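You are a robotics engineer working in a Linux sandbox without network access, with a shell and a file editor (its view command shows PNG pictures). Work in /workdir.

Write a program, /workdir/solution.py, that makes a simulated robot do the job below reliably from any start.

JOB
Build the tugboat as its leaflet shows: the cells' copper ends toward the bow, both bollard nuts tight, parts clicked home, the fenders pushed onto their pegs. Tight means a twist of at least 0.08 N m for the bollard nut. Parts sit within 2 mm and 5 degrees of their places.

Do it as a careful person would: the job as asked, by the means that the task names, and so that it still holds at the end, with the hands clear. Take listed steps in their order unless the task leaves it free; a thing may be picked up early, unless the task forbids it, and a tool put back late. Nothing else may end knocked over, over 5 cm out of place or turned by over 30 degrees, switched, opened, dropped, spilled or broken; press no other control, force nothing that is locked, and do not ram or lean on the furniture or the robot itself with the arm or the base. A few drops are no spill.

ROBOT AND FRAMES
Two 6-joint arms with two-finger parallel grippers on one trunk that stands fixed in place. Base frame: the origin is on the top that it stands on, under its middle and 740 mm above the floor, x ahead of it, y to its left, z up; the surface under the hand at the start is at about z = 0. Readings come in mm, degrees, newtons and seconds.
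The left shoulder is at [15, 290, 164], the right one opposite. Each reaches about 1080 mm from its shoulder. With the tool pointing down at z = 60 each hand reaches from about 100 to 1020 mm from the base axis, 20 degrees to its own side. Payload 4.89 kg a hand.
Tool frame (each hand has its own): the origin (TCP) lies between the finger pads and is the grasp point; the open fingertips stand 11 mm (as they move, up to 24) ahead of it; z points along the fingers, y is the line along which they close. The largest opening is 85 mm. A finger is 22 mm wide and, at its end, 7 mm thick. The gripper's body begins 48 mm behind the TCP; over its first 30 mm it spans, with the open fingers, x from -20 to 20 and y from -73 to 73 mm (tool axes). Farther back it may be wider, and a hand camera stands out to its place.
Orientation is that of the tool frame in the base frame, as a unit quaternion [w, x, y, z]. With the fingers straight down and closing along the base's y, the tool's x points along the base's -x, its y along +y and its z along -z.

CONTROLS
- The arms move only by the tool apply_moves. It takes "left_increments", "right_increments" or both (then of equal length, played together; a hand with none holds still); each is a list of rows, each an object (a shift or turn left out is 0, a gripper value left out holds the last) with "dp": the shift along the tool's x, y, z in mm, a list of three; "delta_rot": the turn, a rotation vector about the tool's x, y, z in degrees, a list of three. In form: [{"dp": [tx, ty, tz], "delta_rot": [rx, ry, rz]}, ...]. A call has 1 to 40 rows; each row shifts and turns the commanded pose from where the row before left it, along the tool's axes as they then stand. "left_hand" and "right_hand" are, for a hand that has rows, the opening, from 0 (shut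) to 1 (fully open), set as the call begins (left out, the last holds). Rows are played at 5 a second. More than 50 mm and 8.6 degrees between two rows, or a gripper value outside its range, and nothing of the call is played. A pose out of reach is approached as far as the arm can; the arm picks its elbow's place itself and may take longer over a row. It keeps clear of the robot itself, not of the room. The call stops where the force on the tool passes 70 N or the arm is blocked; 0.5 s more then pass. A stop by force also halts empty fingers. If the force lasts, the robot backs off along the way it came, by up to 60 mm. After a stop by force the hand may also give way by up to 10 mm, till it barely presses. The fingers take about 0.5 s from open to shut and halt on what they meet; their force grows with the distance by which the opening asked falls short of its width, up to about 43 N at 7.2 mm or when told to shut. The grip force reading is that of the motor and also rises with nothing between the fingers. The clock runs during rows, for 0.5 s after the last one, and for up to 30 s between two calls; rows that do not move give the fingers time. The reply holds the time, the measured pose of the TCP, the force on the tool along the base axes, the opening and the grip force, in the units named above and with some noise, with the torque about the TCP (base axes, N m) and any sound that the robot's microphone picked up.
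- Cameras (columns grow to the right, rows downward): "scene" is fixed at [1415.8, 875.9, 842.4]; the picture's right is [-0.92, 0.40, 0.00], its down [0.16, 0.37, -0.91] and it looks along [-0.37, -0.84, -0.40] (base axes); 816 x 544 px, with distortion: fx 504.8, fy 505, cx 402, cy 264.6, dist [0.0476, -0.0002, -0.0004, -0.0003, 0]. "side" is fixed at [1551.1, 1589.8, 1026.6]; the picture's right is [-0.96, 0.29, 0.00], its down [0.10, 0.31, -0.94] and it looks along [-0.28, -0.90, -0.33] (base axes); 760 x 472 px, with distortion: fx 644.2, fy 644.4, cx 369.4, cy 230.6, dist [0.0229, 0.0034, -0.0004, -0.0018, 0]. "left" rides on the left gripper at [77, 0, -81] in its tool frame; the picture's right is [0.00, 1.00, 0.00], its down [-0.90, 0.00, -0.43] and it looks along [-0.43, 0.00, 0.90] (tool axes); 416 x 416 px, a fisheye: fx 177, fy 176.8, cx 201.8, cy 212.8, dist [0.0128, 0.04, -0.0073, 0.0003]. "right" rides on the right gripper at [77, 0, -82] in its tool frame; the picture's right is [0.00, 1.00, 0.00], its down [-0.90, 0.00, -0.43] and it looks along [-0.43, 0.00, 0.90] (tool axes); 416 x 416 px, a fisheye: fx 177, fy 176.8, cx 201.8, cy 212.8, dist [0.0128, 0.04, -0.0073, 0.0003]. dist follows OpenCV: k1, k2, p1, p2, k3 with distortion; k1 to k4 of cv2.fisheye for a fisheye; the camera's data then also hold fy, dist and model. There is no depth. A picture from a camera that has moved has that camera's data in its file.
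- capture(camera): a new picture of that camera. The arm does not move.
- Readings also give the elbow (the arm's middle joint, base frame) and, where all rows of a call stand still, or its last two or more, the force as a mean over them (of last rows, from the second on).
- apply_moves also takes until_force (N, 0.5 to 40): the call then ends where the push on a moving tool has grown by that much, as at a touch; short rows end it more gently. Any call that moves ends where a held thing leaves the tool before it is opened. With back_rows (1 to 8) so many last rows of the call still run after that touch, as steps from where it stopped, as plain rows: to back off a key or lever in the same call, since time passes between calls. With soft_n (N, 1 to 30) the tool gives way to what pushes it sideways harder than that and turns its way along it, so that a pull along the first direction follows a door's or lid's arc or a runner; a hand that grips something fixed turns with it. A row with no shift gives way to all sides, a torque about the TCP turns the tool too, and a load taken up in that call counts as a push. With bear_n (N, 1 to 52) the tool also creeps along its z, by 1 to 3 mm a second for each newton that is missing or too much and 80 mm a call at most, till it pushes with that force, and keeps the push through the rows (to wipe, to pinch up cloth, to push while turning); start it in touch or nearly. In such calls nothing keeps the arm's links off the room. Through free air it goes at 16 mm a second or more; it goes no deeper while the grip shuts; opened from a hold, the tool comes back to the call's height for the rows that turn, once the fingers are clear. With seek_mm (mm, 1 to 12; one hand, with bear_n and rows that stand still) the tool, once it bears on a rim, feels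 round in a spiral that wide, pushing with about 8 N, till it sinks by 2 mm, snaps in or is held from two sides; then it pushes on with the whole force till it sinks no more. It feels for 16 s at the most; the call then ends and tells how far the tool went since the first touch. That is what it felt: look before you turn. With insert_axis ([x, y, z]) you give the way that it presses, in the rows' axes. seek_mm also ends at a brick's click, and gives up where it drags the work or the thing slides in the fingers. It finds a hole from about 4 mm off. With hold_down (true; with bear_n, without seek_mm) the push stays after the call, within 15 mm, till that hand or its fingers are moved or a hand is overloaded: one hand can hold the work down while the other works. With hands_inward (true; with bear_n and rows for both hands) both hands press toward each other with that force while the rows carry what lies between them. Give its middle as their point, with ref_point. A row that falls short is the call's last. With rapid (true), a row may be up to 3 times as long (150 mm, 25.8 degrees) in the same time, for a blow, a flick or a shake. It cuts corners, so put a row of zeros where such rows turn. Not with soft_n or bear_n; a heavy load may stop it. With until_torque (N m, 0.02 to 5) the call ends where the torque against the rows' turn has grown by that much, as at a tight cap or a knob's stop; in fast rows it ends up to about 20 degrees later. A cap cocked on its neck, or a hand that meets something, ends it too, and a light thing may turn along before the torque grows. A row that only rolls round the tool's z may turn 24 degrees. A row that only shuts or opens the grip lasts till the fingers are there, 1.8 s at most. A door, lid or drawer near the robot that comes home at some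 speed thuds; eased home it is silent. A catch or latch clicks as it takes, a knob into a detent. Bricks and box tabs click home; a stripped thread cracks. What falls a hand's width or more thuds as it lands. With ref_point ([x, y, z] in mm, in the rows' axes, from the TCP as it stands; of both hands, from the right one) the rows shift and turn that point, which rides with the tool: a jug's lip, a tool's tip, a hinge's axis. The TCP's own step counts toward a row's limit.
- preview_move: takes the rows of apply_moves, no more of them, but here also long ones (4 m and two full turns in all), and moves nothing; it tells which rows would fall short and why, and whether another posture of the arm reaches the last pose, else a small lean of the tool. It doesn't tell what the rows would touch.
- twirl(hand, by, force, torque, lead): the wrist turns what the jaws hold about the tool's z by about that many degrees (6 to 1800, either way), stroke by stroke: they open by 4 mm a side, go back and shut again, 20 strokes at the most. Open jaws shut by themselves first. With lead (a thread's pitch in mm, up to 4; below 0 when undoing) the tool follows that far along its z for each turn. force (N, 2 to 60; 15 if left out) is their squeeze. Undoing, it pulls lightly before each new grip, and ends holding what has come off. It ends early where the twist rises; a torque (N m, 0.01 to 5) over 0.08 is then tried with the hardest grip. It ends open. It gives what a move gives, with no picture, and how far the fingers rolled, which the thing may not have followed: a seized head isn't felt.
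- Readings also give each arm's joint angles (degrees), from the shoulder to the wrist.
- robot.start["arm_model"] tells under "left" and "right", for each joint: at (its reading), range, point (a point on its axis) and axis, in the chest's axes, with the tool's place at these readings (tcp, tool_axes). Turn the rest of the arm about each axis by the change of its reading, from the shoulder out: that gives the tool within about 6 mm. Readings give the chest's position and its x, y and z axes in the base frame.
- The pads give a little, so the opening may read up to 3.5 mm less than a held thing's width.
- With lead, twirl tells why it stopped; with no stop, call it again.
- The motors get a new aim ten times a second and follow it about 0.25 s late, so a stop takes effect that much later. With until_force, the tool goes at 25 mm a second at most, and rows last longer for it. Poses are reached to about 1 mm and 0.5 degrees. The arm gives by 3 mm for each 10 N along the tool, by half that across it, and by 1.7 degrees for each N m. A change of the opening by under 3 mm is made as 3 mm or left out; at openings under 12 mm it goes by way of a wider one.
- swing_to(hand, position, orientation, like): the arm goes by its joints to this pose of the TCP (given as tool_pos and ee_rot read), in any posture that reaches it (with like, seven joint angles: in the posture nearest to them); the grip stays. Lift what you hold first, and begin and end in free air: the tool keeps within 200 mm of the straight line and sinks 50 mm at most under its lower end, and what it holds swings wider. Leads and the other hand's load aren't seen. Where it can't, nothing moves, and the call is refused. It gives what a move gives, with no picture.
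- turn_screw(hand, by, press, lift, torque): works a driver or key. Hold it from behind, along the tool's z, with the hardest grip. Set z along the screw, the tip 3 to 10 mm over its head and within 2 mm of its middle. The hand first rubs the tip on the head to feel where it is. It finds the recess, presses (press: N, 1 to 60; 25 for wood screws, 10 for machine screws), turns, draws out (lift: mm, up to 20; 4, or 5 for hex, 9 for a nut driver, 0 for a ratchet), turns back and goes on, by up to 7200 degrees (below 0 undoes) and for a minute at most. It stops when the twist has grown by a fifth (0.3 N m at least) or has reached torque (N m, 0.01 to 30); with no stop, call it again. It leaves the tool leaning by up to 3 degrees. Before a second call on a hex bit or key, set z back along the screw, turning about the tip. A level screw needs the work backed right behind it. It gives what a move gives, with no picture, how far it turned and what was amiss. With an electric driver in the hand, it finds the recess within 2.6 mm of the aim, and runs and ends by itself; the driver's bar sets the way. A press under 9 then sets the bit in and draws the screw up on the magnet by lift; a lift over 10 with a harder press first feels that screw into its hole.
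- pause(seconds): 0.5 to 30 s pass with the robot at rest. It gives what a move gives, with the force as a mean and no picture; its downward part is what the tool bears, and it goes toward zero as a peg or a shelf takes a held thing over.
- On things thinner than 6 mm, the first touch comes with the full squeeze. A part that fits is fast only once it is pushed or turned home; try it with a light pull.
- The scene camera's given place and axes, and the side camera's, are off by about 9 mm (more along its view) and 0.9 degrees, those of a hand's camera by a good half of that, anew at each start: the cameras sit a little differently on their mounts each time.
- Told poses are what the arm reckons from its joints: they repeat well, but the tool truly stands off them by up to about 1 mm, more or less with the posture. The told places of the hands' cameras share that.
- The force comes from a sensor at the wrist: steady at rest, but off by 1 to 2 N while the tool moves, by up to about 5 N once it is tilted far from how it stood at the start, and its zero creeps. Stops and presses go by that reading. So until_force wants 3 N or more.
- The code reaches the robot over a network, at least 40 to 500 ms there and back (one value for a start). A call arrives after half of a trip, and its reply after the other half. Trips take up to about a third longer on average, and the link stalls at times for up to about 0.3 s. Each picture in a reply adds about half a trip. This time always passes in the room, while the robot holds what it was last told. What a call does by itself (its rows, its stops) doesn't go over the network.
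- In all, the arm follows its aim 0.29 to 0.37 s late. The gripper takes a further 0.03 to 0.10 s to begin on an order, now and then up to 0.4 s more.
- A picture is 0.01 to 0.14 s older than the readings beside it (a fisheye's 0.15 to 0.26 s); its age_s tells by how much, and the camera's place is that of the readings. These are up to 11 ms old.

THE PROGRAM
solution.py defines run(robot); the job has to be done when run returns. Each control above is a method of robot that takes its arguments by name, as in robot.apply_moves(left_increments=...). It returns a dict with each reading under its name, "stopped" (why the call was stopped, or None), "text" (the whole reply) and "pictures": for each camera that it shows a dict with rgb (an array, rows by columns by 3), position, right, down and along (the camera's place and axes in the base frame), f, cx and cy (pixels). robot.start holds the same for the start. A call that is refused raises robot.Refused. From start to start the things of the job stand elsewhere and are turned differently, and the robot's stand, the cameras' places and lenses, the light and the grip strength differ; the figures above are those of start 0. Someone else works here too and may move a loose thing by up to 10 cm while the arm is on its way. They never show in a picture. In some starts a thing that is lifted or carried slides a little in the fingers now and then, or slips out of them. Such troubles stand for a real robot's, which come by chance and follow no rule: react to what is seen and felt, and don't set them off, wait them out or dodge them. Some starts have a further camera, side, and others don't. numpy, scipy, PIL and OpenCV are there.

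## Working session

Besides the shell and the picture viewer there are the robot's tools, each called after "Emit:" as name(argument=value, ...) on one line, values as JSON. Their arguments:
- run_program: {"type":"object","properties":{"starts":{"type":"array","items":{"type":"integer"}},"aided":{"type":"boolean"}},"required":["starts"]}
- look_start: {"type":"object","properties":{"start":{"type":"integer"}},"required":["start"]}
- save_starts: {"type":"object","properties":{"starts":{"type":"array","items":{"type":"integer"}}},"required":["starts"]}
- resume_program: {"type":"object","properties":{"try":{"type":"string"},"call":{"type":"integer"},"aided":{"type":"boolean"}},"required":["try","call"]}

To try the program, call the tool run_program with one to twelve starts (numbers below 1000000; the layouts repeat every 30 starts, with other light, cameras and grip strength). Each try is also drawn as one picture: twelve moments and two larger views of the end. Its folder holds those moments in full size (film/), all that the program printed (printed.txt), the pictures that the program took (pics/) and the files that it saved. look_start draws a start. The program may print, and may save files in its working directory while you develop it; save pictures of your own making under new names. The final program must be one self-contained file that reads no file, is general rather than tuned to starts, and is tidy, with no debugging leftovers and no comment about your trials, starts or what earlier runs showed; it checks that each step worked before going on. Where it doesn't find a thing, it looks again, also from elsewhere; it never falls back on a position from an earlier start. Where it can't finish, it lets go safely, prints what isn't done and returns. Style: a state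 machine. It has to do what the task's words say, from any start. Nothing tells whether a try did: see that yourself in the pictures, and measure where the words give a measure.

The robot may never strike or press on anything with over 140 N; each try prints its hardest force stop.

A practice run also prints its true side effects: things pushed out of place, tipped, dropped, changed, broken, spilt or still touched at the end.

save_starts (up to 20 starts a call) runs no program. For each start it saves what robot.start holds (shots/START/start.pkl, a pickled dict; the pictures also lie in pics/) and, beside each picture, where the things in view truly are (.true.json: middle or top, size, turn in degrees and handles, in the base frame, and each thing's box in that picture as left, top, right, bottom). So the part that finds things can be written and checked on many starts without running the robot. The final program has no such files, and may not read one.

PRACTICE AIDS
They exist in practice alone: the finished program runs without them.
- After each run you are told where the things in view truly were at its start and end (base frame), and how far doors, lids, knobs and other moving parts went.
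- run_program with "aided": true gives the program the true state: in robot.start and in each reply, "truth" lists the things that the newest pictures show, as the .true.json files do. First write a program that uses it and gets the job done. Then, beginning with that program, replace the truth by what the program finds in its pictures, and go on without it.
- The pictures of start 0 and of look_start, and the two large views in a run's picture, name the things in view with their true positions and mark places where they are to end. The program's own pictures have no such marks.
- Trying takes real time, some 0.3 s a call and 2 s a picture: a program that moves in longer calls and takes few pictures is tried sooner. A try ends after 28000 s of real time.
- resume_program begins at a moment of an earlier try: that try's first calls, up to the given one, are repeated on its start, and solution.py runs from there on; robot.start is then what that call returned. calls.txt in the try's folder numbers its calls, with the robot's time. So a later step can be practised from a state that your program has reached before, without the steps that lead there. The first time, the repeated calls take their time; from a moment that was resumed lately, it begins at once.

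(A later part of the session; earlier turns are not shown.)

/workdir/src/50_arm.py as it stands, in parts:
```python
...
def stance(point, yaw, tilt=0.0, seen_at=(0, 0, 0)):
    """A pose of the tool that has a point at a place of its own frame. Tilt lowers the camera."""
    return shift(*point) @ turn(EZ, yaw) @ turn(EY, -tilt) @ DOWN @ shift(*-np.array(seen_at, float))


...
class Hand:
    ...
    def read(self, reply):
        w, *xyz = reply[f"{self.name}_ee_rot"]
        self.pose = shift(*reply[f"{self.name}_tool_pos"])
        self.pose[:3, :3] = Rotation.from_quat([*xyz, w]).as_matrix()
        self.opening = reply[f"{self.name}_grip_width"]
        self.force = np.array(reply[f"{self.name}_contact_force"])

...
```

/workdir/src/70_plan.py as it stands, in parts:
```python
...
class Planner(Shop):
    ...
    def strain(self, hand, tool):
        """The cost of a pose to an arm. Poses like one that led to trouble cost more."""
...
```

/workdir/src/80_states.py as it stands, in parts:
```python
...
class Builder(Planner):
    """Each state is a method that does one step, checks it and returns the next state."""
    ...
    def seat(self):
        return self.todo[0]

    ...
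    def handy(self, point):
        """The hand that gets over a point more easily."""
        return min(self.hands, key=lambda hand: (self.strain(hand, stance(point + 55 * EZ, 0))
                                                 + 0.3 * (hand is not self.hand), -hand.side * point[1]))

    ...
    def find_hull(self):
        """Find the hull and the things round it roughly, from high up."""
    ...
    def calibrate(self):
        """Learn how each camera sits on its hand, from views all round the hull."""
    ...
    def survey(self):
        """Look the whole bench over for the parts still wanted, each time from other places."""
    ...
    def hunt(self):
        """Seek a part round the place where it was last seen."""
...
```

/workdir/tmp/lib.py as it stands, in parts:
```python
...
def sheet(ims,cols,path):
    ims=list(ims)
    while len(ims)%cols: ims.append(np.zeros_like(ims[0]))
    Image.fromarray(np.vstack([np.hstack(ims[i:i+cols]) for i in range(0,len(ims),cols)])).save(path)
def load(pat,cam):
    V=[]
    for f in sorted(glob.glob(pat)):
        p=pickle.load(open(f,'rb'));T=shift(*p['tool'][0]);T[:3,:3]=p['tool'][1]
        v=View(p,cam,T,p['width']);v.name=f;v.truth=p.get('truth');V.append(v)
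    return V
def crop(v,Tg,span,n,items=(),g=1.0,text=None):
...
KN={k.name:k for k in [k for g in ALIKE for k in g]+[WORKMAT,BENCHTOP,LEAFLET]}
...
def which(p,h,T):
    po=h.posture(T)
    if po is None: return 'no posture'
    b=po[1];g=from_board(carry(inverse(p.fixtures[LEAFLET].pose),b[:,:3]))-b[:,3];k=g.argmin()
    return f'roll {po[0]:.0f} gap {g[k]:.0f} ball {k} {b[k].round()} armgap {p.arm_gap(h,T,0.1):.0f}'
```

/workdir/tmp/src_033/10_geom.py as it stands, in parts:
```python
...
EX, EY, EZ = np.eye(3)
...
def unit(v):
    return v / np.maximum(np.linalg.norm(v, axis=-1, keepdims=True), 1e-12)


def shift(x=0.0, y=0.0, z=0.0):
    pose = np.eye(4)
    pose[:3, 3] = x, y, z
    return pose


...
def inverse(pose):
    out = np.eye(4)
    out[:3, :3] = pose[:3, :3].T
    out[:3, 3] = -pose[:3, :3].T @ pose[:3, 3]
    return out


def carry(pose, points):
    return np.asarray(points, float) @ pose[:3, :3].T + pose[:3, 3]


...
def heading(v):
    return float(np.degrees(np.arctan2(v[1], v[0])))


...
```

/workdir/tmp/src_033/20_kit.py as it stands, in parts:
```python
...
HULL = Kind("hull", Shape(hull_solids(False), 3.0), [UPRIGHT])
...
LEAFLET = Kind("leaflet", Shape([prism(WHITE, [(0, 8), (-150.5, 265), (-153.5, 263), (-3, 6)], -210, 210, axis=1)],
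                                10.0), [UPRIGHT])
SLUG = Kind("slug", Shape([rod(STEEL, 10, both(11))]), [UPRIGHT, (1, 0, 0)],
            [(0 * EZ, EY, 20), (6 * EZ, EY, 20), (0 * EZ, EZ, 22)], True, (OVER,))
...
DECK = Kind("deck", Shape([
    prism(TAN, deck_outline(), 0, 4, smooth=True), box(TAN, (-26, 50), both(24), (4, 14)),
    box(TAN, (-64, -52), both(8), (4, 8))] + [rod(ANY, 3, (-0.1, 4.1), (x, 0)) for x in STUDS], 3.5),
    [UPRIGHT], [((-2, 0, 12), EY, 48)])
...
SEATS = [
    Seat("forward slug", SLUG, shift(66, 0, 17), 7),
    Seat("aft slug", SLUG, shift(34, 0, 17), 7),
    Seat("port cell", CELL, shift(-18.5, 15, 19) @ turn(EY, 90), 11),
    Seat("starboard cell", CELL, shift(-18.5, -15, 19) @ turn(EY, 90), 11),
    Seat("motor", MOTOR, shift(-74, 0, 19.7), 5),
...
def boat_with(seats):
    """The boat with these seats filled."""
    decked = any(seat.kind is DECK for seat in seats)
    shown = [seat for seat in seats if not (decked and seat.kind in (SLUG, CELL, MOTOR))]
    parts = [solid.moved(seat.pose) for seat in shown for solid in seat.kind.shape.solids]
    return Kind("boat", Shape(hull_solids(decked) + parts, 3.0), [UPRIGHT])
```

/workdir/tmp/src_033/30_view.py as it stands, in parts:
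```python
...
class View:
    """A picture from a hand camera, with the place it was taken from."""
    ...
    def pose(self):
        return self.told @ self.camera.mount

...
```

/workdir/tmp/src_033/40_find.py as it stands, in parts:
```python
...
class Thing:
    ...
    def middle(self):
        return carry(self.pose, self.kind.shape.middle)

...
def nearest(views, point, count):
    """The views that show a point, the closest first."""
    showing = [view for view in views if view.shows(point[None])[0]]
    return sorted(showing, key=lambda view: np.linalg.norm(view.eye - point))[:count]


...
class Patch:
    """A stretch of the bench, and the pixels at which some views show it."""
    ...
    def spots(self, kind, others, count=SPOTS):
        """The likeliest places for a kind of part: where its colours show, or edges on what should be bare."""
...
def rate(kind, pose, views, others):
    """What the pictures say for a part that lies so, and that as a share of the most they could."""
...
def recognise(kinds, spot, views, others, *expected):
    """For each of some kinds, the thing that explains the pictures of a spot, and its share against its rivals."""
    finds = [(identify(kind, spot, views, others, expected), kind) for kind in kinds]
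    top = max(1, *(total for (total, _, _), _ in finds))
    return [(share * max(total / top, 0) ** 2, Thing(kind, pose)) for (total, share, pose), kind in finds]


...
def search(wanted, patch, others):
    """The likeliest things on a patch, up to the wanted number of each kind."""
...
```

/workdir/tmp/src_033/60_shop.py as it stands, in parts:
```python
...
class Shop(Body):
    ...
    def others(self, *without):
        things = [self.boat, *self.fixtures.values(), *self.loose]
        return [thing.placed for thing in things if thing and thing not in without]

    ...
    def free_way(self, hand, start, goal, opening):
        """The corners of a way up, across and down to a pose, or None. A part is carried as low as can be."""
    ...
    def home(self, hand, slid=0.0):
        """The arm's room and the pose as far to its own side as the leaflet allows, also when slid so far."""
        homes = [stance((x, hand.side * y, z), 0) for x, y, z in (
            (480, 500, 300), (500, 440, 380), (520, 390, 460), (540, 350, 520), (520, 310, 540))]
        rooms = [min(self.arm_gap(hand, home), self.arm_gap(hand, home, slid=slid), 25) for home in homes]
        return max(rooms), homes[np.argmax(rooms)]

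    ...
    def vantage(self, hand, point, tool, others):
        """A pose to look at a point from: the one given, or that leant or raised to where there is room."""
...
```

```bash
cd /workdir && export OMP_NUM_THREADS=1 OPENBLAS_NUM_THREADS=1 && cat > tmp/clean.py <<'E'
exec(open('tmp/lib.py').read())
import json
# rebuild views of a clean (hook-less) run
MOUNT=shift(77,0,-81.4);_r,_d,_a=np.array([0,1,0.]),unit(np.array([-.9027,0,-.4303])),unit(np.array([-.4303,0,.9027]));MOUNT[:3,:3]=np.column_stack([_r,_d,_a])
def clean_views(d,cams):
    fs=sorted(glob.glob(f'runs/{d}/pics/*.png'),key=lambda f:int(re.search(r'(\d+)_\w+\.png',f).group(1)));V=[]
    for f in fs:
        n=os.path.basename(f)[:-4]
        if n.startswith('000'): continue
        j=json.load(open(f[:-4]+'.json'));j['rgb']=np.array(Image.open(f).convert('RGB'))
        T=shift(*j['position']);T[:3,:3]=Rotation.from_matrix(np.column_stack([j[k] for k in('right','down','along')])).as_matrix()
        v=View(j,cams[n.split('_')[1]],T@inverse(MOUNT),85);v.name=n;V.append(v)
    return V
def boot(d):
    p=Builder(R);V=clean_views(d,{h.name:h.camera for h in p.hands});f=f'tmp/boot_{d}.pkl'
    if os.path.exists(f):
        st=pickle.load(open(f,'rb'))
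        for h in p.hands: h.camera.mount,h.camera.cast=st['cams'][h.name]
        p.boat=Thing(HULL,st['boat']);p.fixtures={KN[k]:Thing(KN[k],x) for k,x in st['fix'].items()}
        return p,V
    it=iter(V);p.travel=lambda *a,**k:None;p.snap=lambda h:next(it);p.park=lambda *a:None
    p.find_hull();p.calibrate()
    pickle.dump(dict(cams={h.name:(h.camera.mount,h.camera.cast) for h in p.hands},boat=p.boat.pose,fix={k.name:t.pose for k,t in p.fixtures.items()}),open(f,'wb'))
    return p,V
E
cat > tmp/t21.py <<'E'
exec(open('tmp/clean.py').read())
p,V=boot('035_start186');print(p.boat.pose[:3,3],heading(p.boat.pose[:2,0]),p.fixtures[LEAFLET].pose[:3,3])
N={v.name[:3]:v for v in V}
p.todo=SEATS[1:];p.boat.kind=boat_with(SEATS[:1])
H=[N[k] for k in('176','178','180','182')];others=p.others()
T=np.array([459,-71,30.])
sheet([crop(v,T,110,330,text=v.name) for v in H]+[crop(v,T,110,330,[(p.boat.kind.shape,p.boat.pose)],text=v.name) for v in H],4,'tmp/a.png')
pa=Patch(H,(460,-75),(150,150),others,200)
sp=pa.spots(SLUG,others);print(np.round(sp).astype(int).tolist())
for s in sp:
    vs=nearest(H,s,4)
    if len(vs)>1:
        (sh,t),=recognise([SLUG],s,vs,others);print(s.round(),round(sh,3),t.middle.round(),t.pose[:3,2].round(2))
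E
timeout 550 python tmp/t21.py
```

```text
[ 458.39 -109.77    9.21] 90.06473963267284 [ 334.61 -100.77    0.  ]
[[514, -123, 9], [481, -3, 9], [514, -141, 9], [514, -171, 9], [514, -105, 9], [511, -72, 9], [508, -51, 9], [499, -30, 9], [511, -189, 9], [556, -156, 9], [556, -174, 9], [580, -15, 9], [568, -36, 9], [430, -12, 9], [523, -87, 9], [559, -192, 9], [562, -60, 9], [559, -138, 9], [502, 27, 9], [562, -81, 9], [466, -132, 21], [568, -210, 9], [469, -114, 21], [460, -72, 15]]
[ 514. -123.    9.] 0.053 [ 518. -138.   19.] [-0.02  1.    0.  ]
[481.  -3.   9.] -0.0 [486.   4.  21.] [ 0.02 -0.01  1.  ]
[ 514. -141.    9.] 0.039 [ 518. -138.   19.] [-0.02  1.   -0.  ]
[ 514. -171.    9.] -0.0 [ 516. -171.   19.] [ 0.01  1.   -0.  ]
[ 514. -105.    9.] -0.0 [ 516. -103.   13.] [-0.   -0.01  1.  ]
[511. -72.   9.] 0.012 [517. -80.  19.] [-0.04  1.   -0.  ]
[508. -51.   9.] -0.0 [506. -60.  11.] [-0.01  0.1   0.99]
[499. -30.   9.] -0.0 [505. -48.   6.] [-0.79  0.6   0.13]
[ 511. -189.    9.] -0.0 [ 516. -179.   19.] [-0.06  1.   -0.  ]
[ 556. -156.    9.] -0.0 [ 552. -158.   19.] [-0.05  1.    0.  ]
[ 556. -174.    9.] -0.0 [ 552. -165.   19.] [-0.04  1.    0.  ]
[580. -15.   9.] -0.0 [569. -21.  19.] [ 0.49  0.87 -0.  ]
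[568. -36.   9.] -0.0 [568. -24.  19.] [0.47 0.88 0.01]
[430. -12.   9.] -0.0 [433. -14.   7.] [ 0.05 -0.03  1.  ]
[523. -87.   9.] -0.0 [517. -82.  15.] [-0.04  1.    0.  ]
[ 559. -192.    9.] -0.0 [ 553. -180.   19.] [-0.07  1.    0.  ]
[562. -60.   9.] -0.0 [559. -49.  19.] [0.31 0.95 0.  ]
[ 559. -138.    9.] -0.0 [ 552. -154.   19.] [-0.    1.   -0.01]
[502.  27.   9.] -0.0 [499.  19.  20.] [-0.01  0.    1.  ]
[562. -81.   9.] -0.0 [556. -61.  19.] [0.09 1.   0.  ]
[ 466. -132.   21.] 0.033 [ 469. -124.   32.] [-0.04  1.   -0.01]
[ 568. -210.    9.] -0.0 [ 553. -183.   19.] [-0.1   0.99 -0.  ]
[ 469. -114.   21.] 0.041 [ 466. -122.   33.] [-0. -0.  1.]
[460. -72.  15.] -0.0 [460. -73.  29.] [-0.23  0.94  0.26]
```

View /workdir/tmp/a.png

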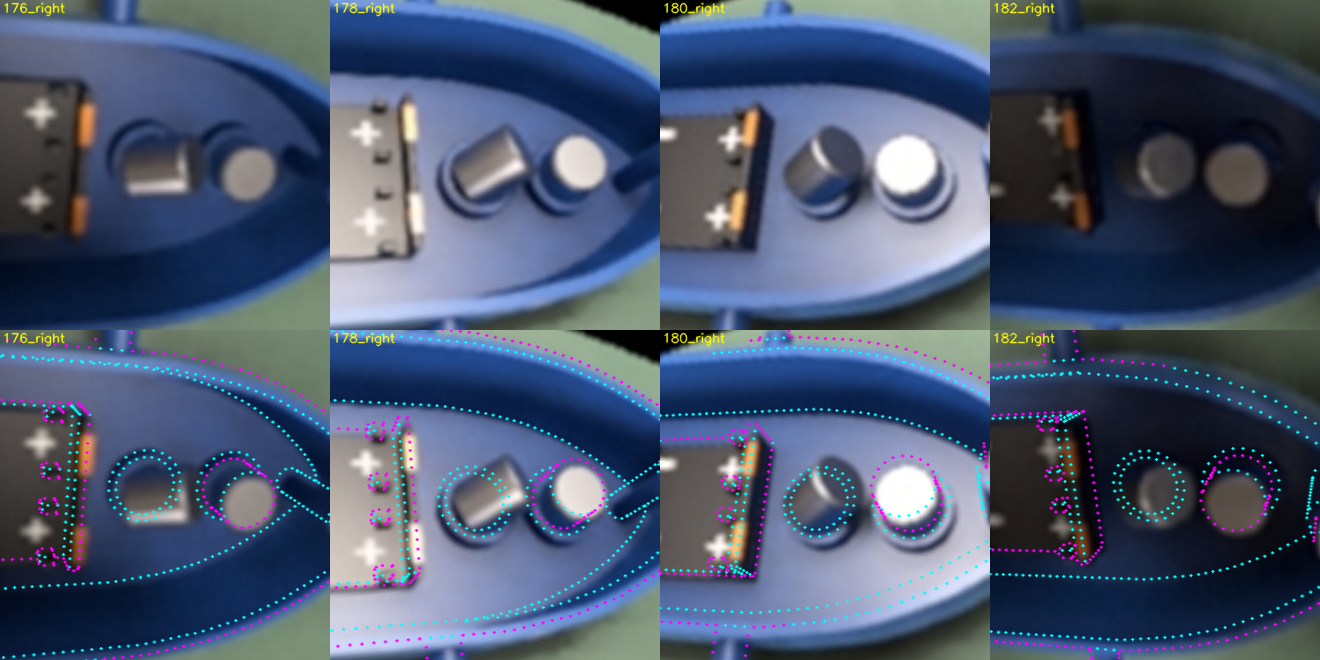

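```bash
cd /workdir && export OMP_NUM_THREADS=1 OPENBLAS_NUM_THREADS=1 && cat > tmp/t22.py <<'E'
exec(open('tmp/clean.py').read())
p,V=boot('035_start186');N={v.name[:3]:v for v in V}
p.todo=SEATS[1:];p.boat.kind=boat_with(SEATS[:1])
S=[v for v in V if 225<=int(v.name[:3])<=259]
p.look=lambda h,*a,**k:[v for v in S if v.camera is h.camera];p.surveys=2
t0=time.time();p.survey();print(time.time()-t0,[(t.kind.name,t.middle.round().tolist()) for t in p.loose])
pickle.dump([(t.kind.name,t.pose) for t in p.loose],open('tmp/loose186.pkl','wb'))
p.loose=[t for t in p.loose if t.kind is not SLUG]
H=[N[k] for k in('267','269','271','273')];others=p.others()
f=search({SLUG:1},Patch(H,(351,153),(150,150),others,200),others)
print([(t.middle.round(),rate(SLUG,t.pose,H,others)) for t in f])
del p.look
for t in f:
    print('handy',p.handy(t.middle).name,[p.strain(h,stance(t.middle+55*EZ,0)) for h in p.hands])
    h=p.right;h.pose=p.home(h)[1];p.left.pose=p.home(p.left)[1];print(h.pose[:3,3])
    for yaw,tilt in ((-80,22),(0,-10),(80,22)):
        T=p.vantage(h,t.middle,stance(t.middle,yaw,tilt,(5,0,28+.9*SLUG.shape.radius)),others)
        if T is None: print(yaw,None);continue
        w=p.free_way(h,h.pose,T,85);print(yaw,T[:3,3],T[:3,2],which(p,h,T),w and [x[:3,3].round() for x in w])
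E
timeout 560 python tmp/t22.py
```

```text
72.78427219390869 [('fender', [411.0, -306.0, 26.0]), ('fender', [411.0, -366.0, 25.0]), ('fender', [459.0, -305.0, 24.0]), ('fender', [459.0, -366.0, 24.0]), ('deck', [610.0, -111.0, 26.0]), ('cabin', [350.0, 170.0, 27.0]), ('roof', [489.0, 136.0, 18.0]), ('smokestack', [505.0, 49.0, 22.0]), ('wheelhouse', [452.0, 206.0, 26.0]), ('cell', [592.0, -439.0, 6.0]), ('cell', [599.0, -319.0, 16.0]), ('winch', [684.0, 65.0, 14.0]), ('mast', [612.0, 167.0, 16.0]), ('stack ring', [626.0, 208.0, 14.0]), ('nut', [574.0, 202.0, 17.0]), ('nut', [495.0, 257.0, 8.0]), ('motor', [692.0, -282.0, 14.0]), ('slug', [351.0, 154.0, 4.0])]
[(array([253., 246.,  10.]), (np.float64(92.08926301491526), np.float64(0.4904037364227859)))]
handy right [inf, np.float64(3.3038214266610346)]
[ 500. -440.  380.]
-80 [251.48 257.09  50.07] [ 0.07 -0.37 -0.93] roll -149 gap 95 ball 29 [260.  58. 370.  40.] armgap 95 [array([ 500., -440.,  380.]), array([251., 257., 275.]), array([251., 257.,  50.])]
0 [265.49 246.37  49.72] [-0.17  0.   -0.98] roll -58 gap 54 ball 39 [251. 153. 298.  47.] armgap 54 [array([ 500., -440.,  380.]), array([265., 246., 125.]), array([265., 246.,  50.])]
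80 [251.48 257.23  50.03] [ 0.07 -0.14 -0.99] roll 15 gap 55 ball 39 [191. 192. 301.  47.] armgap 55 [array([ 500., -440.,  380.]), array([251., 257., 275.]), array([251., 257.,  50.])]
```

```bash
cd /workdir; for d in runs/0{2,3}*; do n=$(ls $d 2>/dev/null | grep -c '_hunt.pkl'); [ $n -gt 0 ] && echo -n "$(basename $d):$((n/4)) "; done; echo; grep -h -A3 -E "DROP " runs/02[0-9]*/trace.txt runs/03[0-4]*/trace.txt | grep -E "hunt>" | cut -c1-150 | head -70; grep -c GAVEUP runs/*/trace.txt | grep -v ':0'; cat tmp/regress.py
```

```text
020_start5:2 021_start0:1 021_start1:1 021_start13:1 021_start5:1 021_start6:1 021_start7:1 022_start32:2 022_start33:1 022_start34:1 022_start41:2 022_start45:2 022_start47:1 025_start40:1 025_start42:1 025_start46:2 025_start48:1 025_start50:2 025_start52:2 025_start53:1 026_start35:2 026_start46:1 026_start50:2 026_start54:1 026_start56:1 026_start58:1 026_start59:1 027_start60:14 027_start61:8 027_start62:11 027_start63:14 027_start64:22 027_start65:15 027_start66:16 027_start67:16 027_start68:16 027_start69:13 027_start70:6 027_start71:18 028_start120:1 028_start121:2 028_start125:1 028_start129:1 028_start143:1 028_start144:1 028_start147:4 028_start149:2 029_start152:1 029_start153:1 029_start161:1 029_start168:1 032_start159:4 032_start164:1 032_start172:1 032_start174:1 032_start175:1 032_start176:1 032_start177:1 034_start2:1 034_start7:1 
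  hunt>examine v37 cpu5 slug [572.4  24.9  17.9] up [-0.99, -0.13, -0.01] dtrue [1.6 0.1 1.1] tilt 90
  hunt>examine v45 cpu1 slug [564.1  20.   18.6] up [-1.0, -0.0, 0.0] dtrue [0.9 0.  0.4] tilt 90
  hunt>examine v87 cpu13 cell [ 507.2 -230.    15.3] up [-1.0, 0.04, 0.02] dtrue [ 0.8 -0.   0.7] tilt 92
  hunt>examine v95 cpu1 cell [ 496.9 -228.4   14.6] up [-1.0, 0.04, 0.05] dtrue [0.1 0.4 1.4] tilt 107
  hunt>examine v102 cpu1 cell [ 464.9 -136.8   28. ] up [-1.0, 0.02, -0.01] dtrue [ 1.1 -0.2  0. ] tilt 88
  hunt>examine v118 cpu2 cell [ 472.8 -145.7   36.3] up [-0.93, -0.0, -0.36] dtrue [ 0.2 -0.3 -0.3] tilt 103
  hunt>examine v127 cpu1 cell [ 469.2 -127.9   31.4] up [-1.0, 0.04, 0.08] dtrue [ 0.8 -0.1  1.6] tilt 101
  hunt>choose v143 cpu22 motor [ 650.2 -425.8   17. ] up [-0.01, -0.03, 1.0] dtrue [-12.2 -46.2  -7. ] tilt 90
  hunt>examine v173 cpu19 motor [ 644.4 -422.7   16.5] up [0.0, -0.02, 1.0] dtrue [-0.4 -0.3  0.5] tilt 180
  hunt>choose v181 cpu23 motor [ 644.3 -423.2   16.1] up [-0.0, 0.01, 1.0] dtrue [-171.3  218.2   23.9] tilt 127
  hunt>examine v270 cpu4 deck [ 455.7 -111.4   57.2] up [-0.02, -0.03, 1.0] dtrue [0.3 1.4 1.8] tilt 1
  hunt>examine v279 cpu2 deck [ 551.9 -113.5   35.9] up [0.0, 0.13, 0.99] dtrue [2.1 2.5 2.1] tilt 16
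  hunt>examine v61 cpu2 winch [ 655.3 -182.7   18.5] up [-1.0, -0.0, -0.07] dtrue [-0.3 -0.3  0.5] tilt 94
  hunt>examine v72 cpu2 winch [ 642.6 -205.    21.2] up [-0.0, -0.0, 1.0] dtrue [-0.6  0.   0.8] tilt 0
  hunt>examine v91 cpu2 cabin [411.4  59.7  28.9] up [0.0, -0.0, 1.0] dtrue [-0.4 -0.7  0.1] tilt 0
  hunt>examine v107 cpu1 smokestack [573.6  36.2  31.1] up [-0.0, 0.01, 1.0] dtrue [-0.6 -0.2 -0.1] tilt 0
  hunt>examine v139 cpu1 roof [461.1 201.   17.6] up [0.0, -0.01, 1.0]
  hunt>examine v147 cpu1 roof [455.8 101.8  20.5] up [-0.05, 0.04, 1.0]
  hunt>examine v191 cpu1 fender [ 423.7 -307.1   24. ] up [-0.01, 0.01, 1.0] dtrue [ 0.3 -0.9  2. ] tilt 180
  hunt>examine v211 cpu1 fender [ 372.8 -171.2   14.3] up [0.0, 0.02, 1.0] dtrue [-0.8 -0.8  0.7] tilt 0
  hunt>examine v52 cpu1 slug [ 666.8 -426.9   19.4] up [-0.05, -0.04, 1.0] dtrue [-0.8 -0.1  0.6] tilt 0
  hunt>examine v60 cpu1 slug [ 517.7 -193.4   18.5] up [-1.0, 0.01, -0.0] dtrue [-2.7 -0.6  0.5] tilt 90
  hunt>examine v68 cpu1 slug [ 558.4 -281.4   19.6] up [0.0, -0.01, 1.0] dtrue [-2.4  0.4  0.4] tilt 0
  hunt>examine v94 cpu1 cell [ 437.5 -349.    26.3] up [-1.0, -0.03, 0.01] dtrue [-1.5  0.   0.7] tilt 11
  hunt>examine v113 cpu1 cell [ 437.8 -304.6   26.5] up [-1.0, 0.04, -0.01] dtrue [-0.8 -0.4  0.5] tilt 101
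  hunt>examine v121 cpu1 cell [ 508.7 -232.5   15. ] up [-1.0, 0.03, 0.0] dtrue [-0.7 -0.5  1. ] tilt 10
  hunt>examine v137 cpu2 motor [ 625.8 -383.5   16.4] up [0.0, 0.0, 1.0] dtrue [-1.8  0.5  0.6] tilt 0
  hunt>examine v145 cpu1 motor [ 620.5 -376.2   16.8] up [0.0, 0.0, 1.0] dtrue [-1.5  0.2  0.2] tilt 0
  hunt>examine v153 cpu9 motor [ 507.3 -237.6   16.4] up [-0.0, -0.01, 1.0] dtrue [-2.3  0.6  0.6] tilt 0
  hunt>examine v169 cpu2 deck [ 602.2 -108.3   26.2] up [-0.0, -0.01, 1.0] dtrue [-1.2  0.3 -0.2] tilt 0
  hunt>examine v50 cpu2 nut [543.8 142.4  17.2] up [-0.0, -0.0, 1.0] dtrue [ 0.2 -1.4  0.8] tilt 0
  hunt>examine v58 cpu3 nut [544.1 141.4  16.9] up [0.01, 0.0, 1.0] dtrue [-1.1 -1.4  1.1] tilt 0
  hunt>examine v72 cpu12 nut [508.1 -29.3  19.6] up [-0.82, -0.57, -0.05] dtrue [-47.1 115.3  48.4] tilt 0
  hunt>examine v100 cpu24 winch [622.7 -72.9  26.4] up [-0.92, 0.38, -0.09] dtrue [-0.7 -0.1 -0.4] tilt 93
  hunt>examine v115 cpu2 winch [ 576.8 -196.1   18.9] up [-1.0, -0.01, -0.08] dtrue [ 0.2 -0.9  0.1] tilt 94
  hunt>examine v136 cpu17 cabin [461.9   5.6  76.5] up [0.0, 0.0, 1.0] dtrue [-0.9 -0.6 -0.5] tilt 0
  hunt>examine v163 cpu1 smokestack [534.4 128.9  22.5] up [-1.0, 0.09, 0.01] dtrue [-0.4 -0.9 -0.5] tilt 90
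  hunt>examine v171 cpu1 smokestack [431.9 185.6  22.3] up [-0.99, 0.16, 0.0] dtrue [ 0.1 -0.6 -0.3] tilt 90
  hunt>choose v191 cpu40 wheelhouse [584.5 155.5  26. ] up [-0.0, -0.0, 1.0] dtrue [ 706.5  100.5 -743. ] tilt 0
  hunt>examine v291 cpu1 stack ring [520.7 245.8  14.6] up [0.0, -0.0, 1.0]
  hunt>examine v299 cpu1 stack ring [583.9 109.5  22.2] up [-1.0, -0.0, 0.01]
  hunt>examine v319 cpu1 fender [553.1 -52.5  14. ] up [0.0, 0.0, 1.0] dtrue [ 0.9 -1.5  1. ] tilt 0
  hunt>examine v40 cpu10 slug [ 482.9 -362.8   18.5] up [-0.98, 0.19, -0.0] dtrue [6.1 1.8 0.5] tilt 90
  hunt>examine v48 cpu7 slug [ 514.6 -304.3   15.4] up [-0.99, 0.14, 0.05] dtrue [0.4 2.3 3.6] tilt 90
  hunt>examine v55 cpu1 slug [ 501.5 -333.6   18.5] up [-1.0, 0.01, -0.01] dtrue [0.5 1.6 0.5] tilt 90
  hunt>examine v85 cpu1 slug [ 627.9 -337.4   19.7] up [-0.0, 0.01, 1.0] dtrue [0.1 1.4 0.3] tilt 0
  hunt>examine v93 cpu2 slug [ 627.6 -337.1   19.5] up [-0.01, -0.0, 1.0] dtrue [0.4 1.1 0.5] tilt 0
  hunt>examine v109 cpu1 slug [ 526.8 -196.    19.9] up [0.0, 0.01, 1.0] dtrue [0.2 2.  0.1] tilt 180
  hunt>examine v134 cpu1 cell [ 484.1 -315.4   16.3] up [-0.99, -0.16, 0.01] dtrue [ 0.9  1.4 -0.3] tilt 144
  hunt>examine v142 cpu1 cell [ 599.9 -397.8   16.3] up [-1.0, 0.07, 0.02] dtrue [ 1.1  1.8 -0.3] tilt 13
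  hunt>examine v180 cpu1 cell [ 487.9 -314.2   16.2] up [-0.99, -0.1, 0.01] dtrue [ 0.1  1.2 -0.2] tilt 93
  hunt>examine v191 cpu1 cell [ 483.2 -240.5   16.3] up [-1.0, -0.05, 0.01] dtrue [ 0.8  1.5 -0.3] tilt 103
  hunt>examine v206 cpu2 cell [ 483.8 -136.3   34.3] up [-0.84, -0.5, -0.2] dtrue [ 0.2  1.3 -0.3] tilt 68
  hunt>examine v222 cpu21 motor [ 525.4 -264.4   16.6] up [-0.0, 0.01, 1.0] dtrue [0.6 1.4 0.4] tilt 0
  hunt>examine v238 cpu25 motor [ 510.7 -242.7   16.8] up [0.0, -0.01, 1.0] dtrue [0.3 1.7 0.2] tilt 0
  hunt>examine v246 cpu20 motor [ 511.  -242.9   16.3] up [-0.0, 0.0, 1.0] dtrue [0.  1.9 0.7] tilt 0
  hunt>examine v285 cpu4 deck [ 492.5 -112.    31.3] up [0.02, 0.03, 1.0] dtrue [-1.5  6.  30.7] tilt 12
  hunt>examine v57 cpu1 nut [615.5  66.4  17.2] up [0.01, 0.01, 1.0] dtrue [1.5 1.6 0.8] tilt 84
  hunt>examine v65 cpu1 nut [554.8  -7.9  16.7] up [0.01, -0.01, 1.0] dtrue [0.2 0.9 1.3] tilt 84
  hunt>examine v89 cpu12 winch [704.4 173.6  15.1] up [-0.01, -1.0, 0.02] dtrue [ 0.6  1.4 -0.1] tilt 90
  hunt>examine v97 cpu2 winch [575.3 120.   18.8] up [-1.0, 0.0, -0.08] dtrue [0.7 1.  0.2] tilt 94
  hunt>examine v137 cpu2 wheelhouse [519.6 166.5  27.1] up [-0.02, -0.01, 1.0] dtrue [ 0.4 -0.5 -1.1] tilt 180
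  hunt>examine v147 cpu2 wheelhouse [513.9  85.4  30.1] up [-0.0, -1.0, 0.01] dtrue [ 0.1  0.6 -0.1] tilt 90
  hunt>examine v171 cpu2 stack ring [508.  -26.9  22. ] up [-1.0, -0.04, -0.08]
  hunt>choose v223 cpu7 roof [508.  241.3  17.6] up [-0.0, -0.0, 1.0]
  hunt>examine v249 cpu2 roof [461.2  73.4  70.1] up [-0.62, 0.01, -0.79]
  hunt>examine v269 cpu1 mast [611.8 211.6  16. ] up [-1.0, -0.06, 0.0]
  hunt>examine v277 cpu1 mast [614.4 192.4  15.8] up [-1.0, 0.01, 0.0]
  hunt>examine v293 cpu1 fender [ 448.7 -167.3   14.1] up [-0.0, 0.0, 1.0] dtrue [-0.7  1.3  0.9] tilt 180
  hunt>examine v40 cpu1 slug [ 515.4 -255.3   19.6] up [0.0, -0.0, 1.0] dtrue [-0.4  0.3  0.4] tilt 0
runs/027_start60/trace.txt:1
runs/027_start61/trace.txt:1
runs/027_start63/trace.txt:1
runs/027_start66/trace.txt:1
runs/027_start67/trace.txt:3
runs/027_start68/trace.txt:2
runs/027_start70/trace.txt:1
# regress.py KINDS RUNS..: replay examine on stored views, compare with the truth
exec(open('tmp/lib.py').read())
import re
kinds=sys.argv[1].split(',')
for d in sys.argv[2:]:
    d=os.path.basename(d);L=open(f'runs/{d}/trace.txt').read().split('\n')
    for line in L:
        m=re.match(r'  examine>pick v(\d+) cpu\d+ ([a-z ]+) \[([^\]]*)\] up (\[[^\]]*\])',line)
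        if not m or m[2] not in kinds: continue
        i=int(m[1]);at=np.array(m[3].split(),float);up=np.array(eval(m[4]));V=[]
        for k in range(i,i+3):
            if glob.glob(f'runs/{d}/v{k:03d}_*examine.pkl'): V+=run_views(d,f'{k:03d}*')
        if len(V)<2: continue
        p=builder(V[0].state);c=[t for t in p.loose if t.kind.name==m[2]]
        if not c: continue
        p.close_ups=lambda *a,**kw:V;p.hand=p.right;p.part=min(c,key=lambda t:np.linalg.norm(t.middle-at))
        t0=time.process_time();nx=p.examine();t=p.part
        tr=[x for x in V[0].truth or [] if x['name'].endswith(m[2])];x=min(tr,key=lambda x:np.linalg.norm(x['centre']-at)) if tr else None
        same=np.linalg.norm(t.middle-at)<1.5 and abs(abs(t.pose[2,2])-abs(up[2]))<0.1 and (t.pose[2,2]*up[2]>-0.1 or t.kind.twins and t.kind.name!='roof')
        print('ok ' if same and nx.__name__=='pick' else 'DIFF',d,i,m[2],nx.__name__,'cpu%.0f'%(time.process_time()-t0),'share %.2f'%rate(t.kind,t.pose,V,p.others(t))[1],*([] if same else [at,up,'->',t.middle.round(1),t.pose[2,:3].round(2),'true',x and (x['centre'],x['tilt'])]),flush=True)
```

```bash
cd /workdir && export OMP_NUM_THREADS=1 OPENBLAS_NUM_THREADS=1 && grep GAVEUP runs/027*/trace.txt; cat > tmp/hunts.py <<'E'
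exec(open('tmp/lib.py').read())
# list the hunts that follow a slip, with the truth
out=[]
for f in sorted(glob.glob('runs/02[1-9]*/trace.txt')+glob.glob('runs/03*/trace.txt')):
    d=f.split('/')[1];L=open(f).read().split('\n');slip=None
    for n,line in enumerate(L):
        if 'TROUBLE Slipped' in line: slip=n
        m=re.match(r'  hunt>(\w+) v(\d+) cpu\d+ ([a-z ]+) \[([^\]]*)\]',line)
        if m and slip is not None and n-slip<6:
            slip=None;i=int(m[2]);fs=[glob.glob(f'runs/{d}/v{k:03d}_*hunt.pkl') for k in range(i,i+4)];fs=[x[0] for x in fs if x]
            if len(fs)<3: continue
            P=[pickle.load(open(x,'rb')) for x in fs];st=P[0]['state']
            order=st.get('order') or [s.name for s in SEATS];seat=next(s for s in SEATS if s.name==order[st['done']]);k=seat.kind
            aim=np.mean([carry(np.block([[q['tool'][1],q['tool'][0][:,None]],[np.zeros((1,3)),1]]),(77,0,135)) for q in P],axis=0)
            tr={tuple(t['centre']):t for q in P for t in q['truth'] or [] if t['name'].endswith(k.name)}
            known=[carry(x,KN[nm].shape.middle) for nm,x in st['loose']]+[carry(st['boat']@s.pose,s.kind.shape.middle) for s in SEATS if s.name in order[:st['done']] and s.kind is k]
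            tr=[t for t in tr.values() if all(np.linalg.norm(t['centre']-x)>6 for x in known)]
            t=min(tr,key=lambda t:np.linalg.norm(t['centre']-aim)) if tr else None
            got=np.array(m[4].split(),float) if m[1]=='examine' else None
            at=np.array(t['centre']) if t else got
            b=carry(inverse(st['boat']),at) if at is not None else None
            near=b is not None and abs(b[0])<135 and abs(b[1])<(130 if k is DECK else 70)
            bad=got is None or (t and np.linalg.norm(got-t['centre'])>5)
            out.append(dict(d=d,i=i,n=len(fs),kind=k.name,aim=aim,true=t,got=got,near=near,bad=bad))
            if near or bad: print(d,i,k.name,'BAD' if bad else 'ok',b is not None and b.round(),t and t['tilt'],'from aim',at is not None and np.linalg.norm((at-aim)[:2]).round())
print(len(out));pickle.dump(out,open('tmp/hunts.pkl','wb'))
E
timeout 550 python tmp/hunts.py
```

```text
runs/027_start60/trace.txt:  GAVEUP motor
runs/027_start61/trace.txt:  GAVEUP roof
runs/027_start63/trace.txt:  GAVEUP wheelhouse
runs/027_start66/trace.txt:  GAVEUP aft slug
runs/027_start67/trace.txt:  GAVEUP stern nut
runs/027_start67/trace.txt:  GAVEUP cabin
runs/027_start67/trace.txt:  GAVEUP forward port fender
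runs/027_start68/trace.txt:  GAVEUP winch
runs/027_start68/trace.txt:  GAVEUP smokestack
runs/027_start70/trace.txt:  GAVEUP cabin
022_start45 197 smokestack BAD [-508. -740. -736.] 90 from aim 666.0
025_start50 228 fender ok [-126.   37.   14.] 90 from aim 50.0
026_start35 90 motor BAD [-73.   1.  21.] 7 from aim 2.0
027_start60 53 slug ok [124. -28.  10.] 90 from aim 19.0
027_start60 87 cell ok [-118.  -49.    7.] 92 from aim 47.0
027_start60 95 cell ok [-116.  -38.    7.] 107 from aim 10.0
027_start60 102 cell ok [-25.  -6.  19.] 88 from aim 105.0
027_start60 118 cell ok [-35. -20.  27.] 103 from aim 17.0
027_start60 127 cell ok [-18. -15.  24.] 101 from aim 1.0
027_start60 143 motor BAD [-348. -207.    1.] 90 from aim 203.0
027_start60 181 motor BAD [-93. -24.  31.] 127 from aim 30.0
027_start60 270 deck ok [-0.  0. 50.] 1 from aim 1.0
027_start60 279 deck ok [  6. -98.  29.] 16 from aim 71.0
027_start62 60 slug ok [-85. -55.  10.] 90 from aim 75.0
027_start62 121 cell ok [-126.  -49.    7.] 10 from aim 74.0
027_start62 153 motor ok [-130.  -45.    8.] 0 from aim 29.0
027_start63 72 nut BAD [  32. -190.    9.] 180 from aim 187.0
027_start63 136 cabin ok [12.  1. 67.] 0 from aim 0.0
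027_start63 191 wheelhouse BAD [ 270. -825. -726.] 0 from aim 859.0
027_start64 40 slug BAD [-250.  -31.   10.] 90 from aim 95.0
027_start64 109 slug ok [-84. -68.  11.] 180 from aim 12.0
027_start64 142 cell BAD [-191.  -84.    7.] 144 from aim 57.0
027_start64 191 cell ok [-128.  -25.    7.] 103 from aim 26.0
027_start64 206 cell ok [-24. -25.  25.] 68 from aim 11.0
027_start64 238 motor ok [-130.  -51.    8.] 0 from aim 37.0
027_start64 246 motor ok [-130.  -51.    8.] 0 from aim 2.0
027_start64 264 deck BAD [   3. -106.   28.] 14 from aim 5.0
027_start64 276 deck BAD [  -3. -105.   29.] 15 from aim 5.0
027_start64 285 deck BAD [  1. -31.  53.] 12 from aim 31.0
027_start65 147 wheelhouse ok [ 98. -55.  21.] 90 from aim 18.0
027_start65 171 stack ring ok [-15. -50.  13.] None from aim 50.0
027_start65 223 roof BAD False None from aim False
027_start65 249 roof ok [84. -1. 61.] None from aim 53.0
027_start66 48 slug BAD [-63.  30.  16.] 90 from aim 62.0
027_start66 234 deck ok [ -0. -35.  53.] 12 from aim 35.0
027_start66 242 deck BAD [  0. -40.  49.] 0 from aim 70.0
027_start67 83 nut BAD [ 328. -478. -734.] 180 from aim 279.0
027_start68 50 nut ok [95.  0. 60.] 0 from aim 1.0
027_start68 59 nut ok [107.  -9.  59.] 0 from aim 15.0
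027_start68 190 smokestack BAD [-190. -549. -727.] 180 from aim 477.0
027_start68 292 wheelhouse ok [31. -1. 94.] 0 from aim 1.0
027_start68 316 mast ok [ 29. -69.   7.] None from aim 37.0
027_start69 58 nut BAD [ 179. -148.    9.] 0 from aim 69.0
027_start69 174 wheelhouse ok [31.  1. 94.] 0 from aim 1.0
027_start69 199 stack ring ok [ -1. -49.  -0.] None from aim 92.0
027_start71 199 stack ring ok [ 72. -23.  51.] None from aim 26.0
027_start71 210 stack ring ok [ 72. -21.  52.] None from aim 3.0
027_start71 304 fender ok [-111.   67.    6.] 180 from aim 53.0
028_start121 91 deck ok [   1. -127.   17.] 0 from aim 18.0
032_start172 83 motor ok [-133.  -40.    8.] 180 from aim 12.0
032_start174 162 roof ok [83. -6. 65.] None from aim 22.0
034_start7 45 deck ok [  -2. -113.   16.] 10 from aim 3.0
162
```

```bash
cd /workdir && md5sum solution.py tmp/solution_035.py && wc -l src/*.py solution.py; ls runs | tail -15
```

```text
efe2c7c95cc98842faa4b39ac037adc8  solution.py
efe2c7c95cc98842faa4b39ac037adc8  tmp/solution_035.py
    21 src/00_head.py
   204 src/10_geom.py
   219 src/20_kit.py
   390 src/30_view.py
   297 src/40_find.py
   186 src/50_arm.py
   122 src/60_shop.py
   284 src/70_plan.py
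   638 src/80_states.py
  2358 solution.py
  4719 total
033_start187
033_start191
033_start195
033_start199
034_start13
034_start199
034_start2
034_start26
034_start7
035_start181
035_start186
035_start190
035_start194
035_start202
035_start229
```

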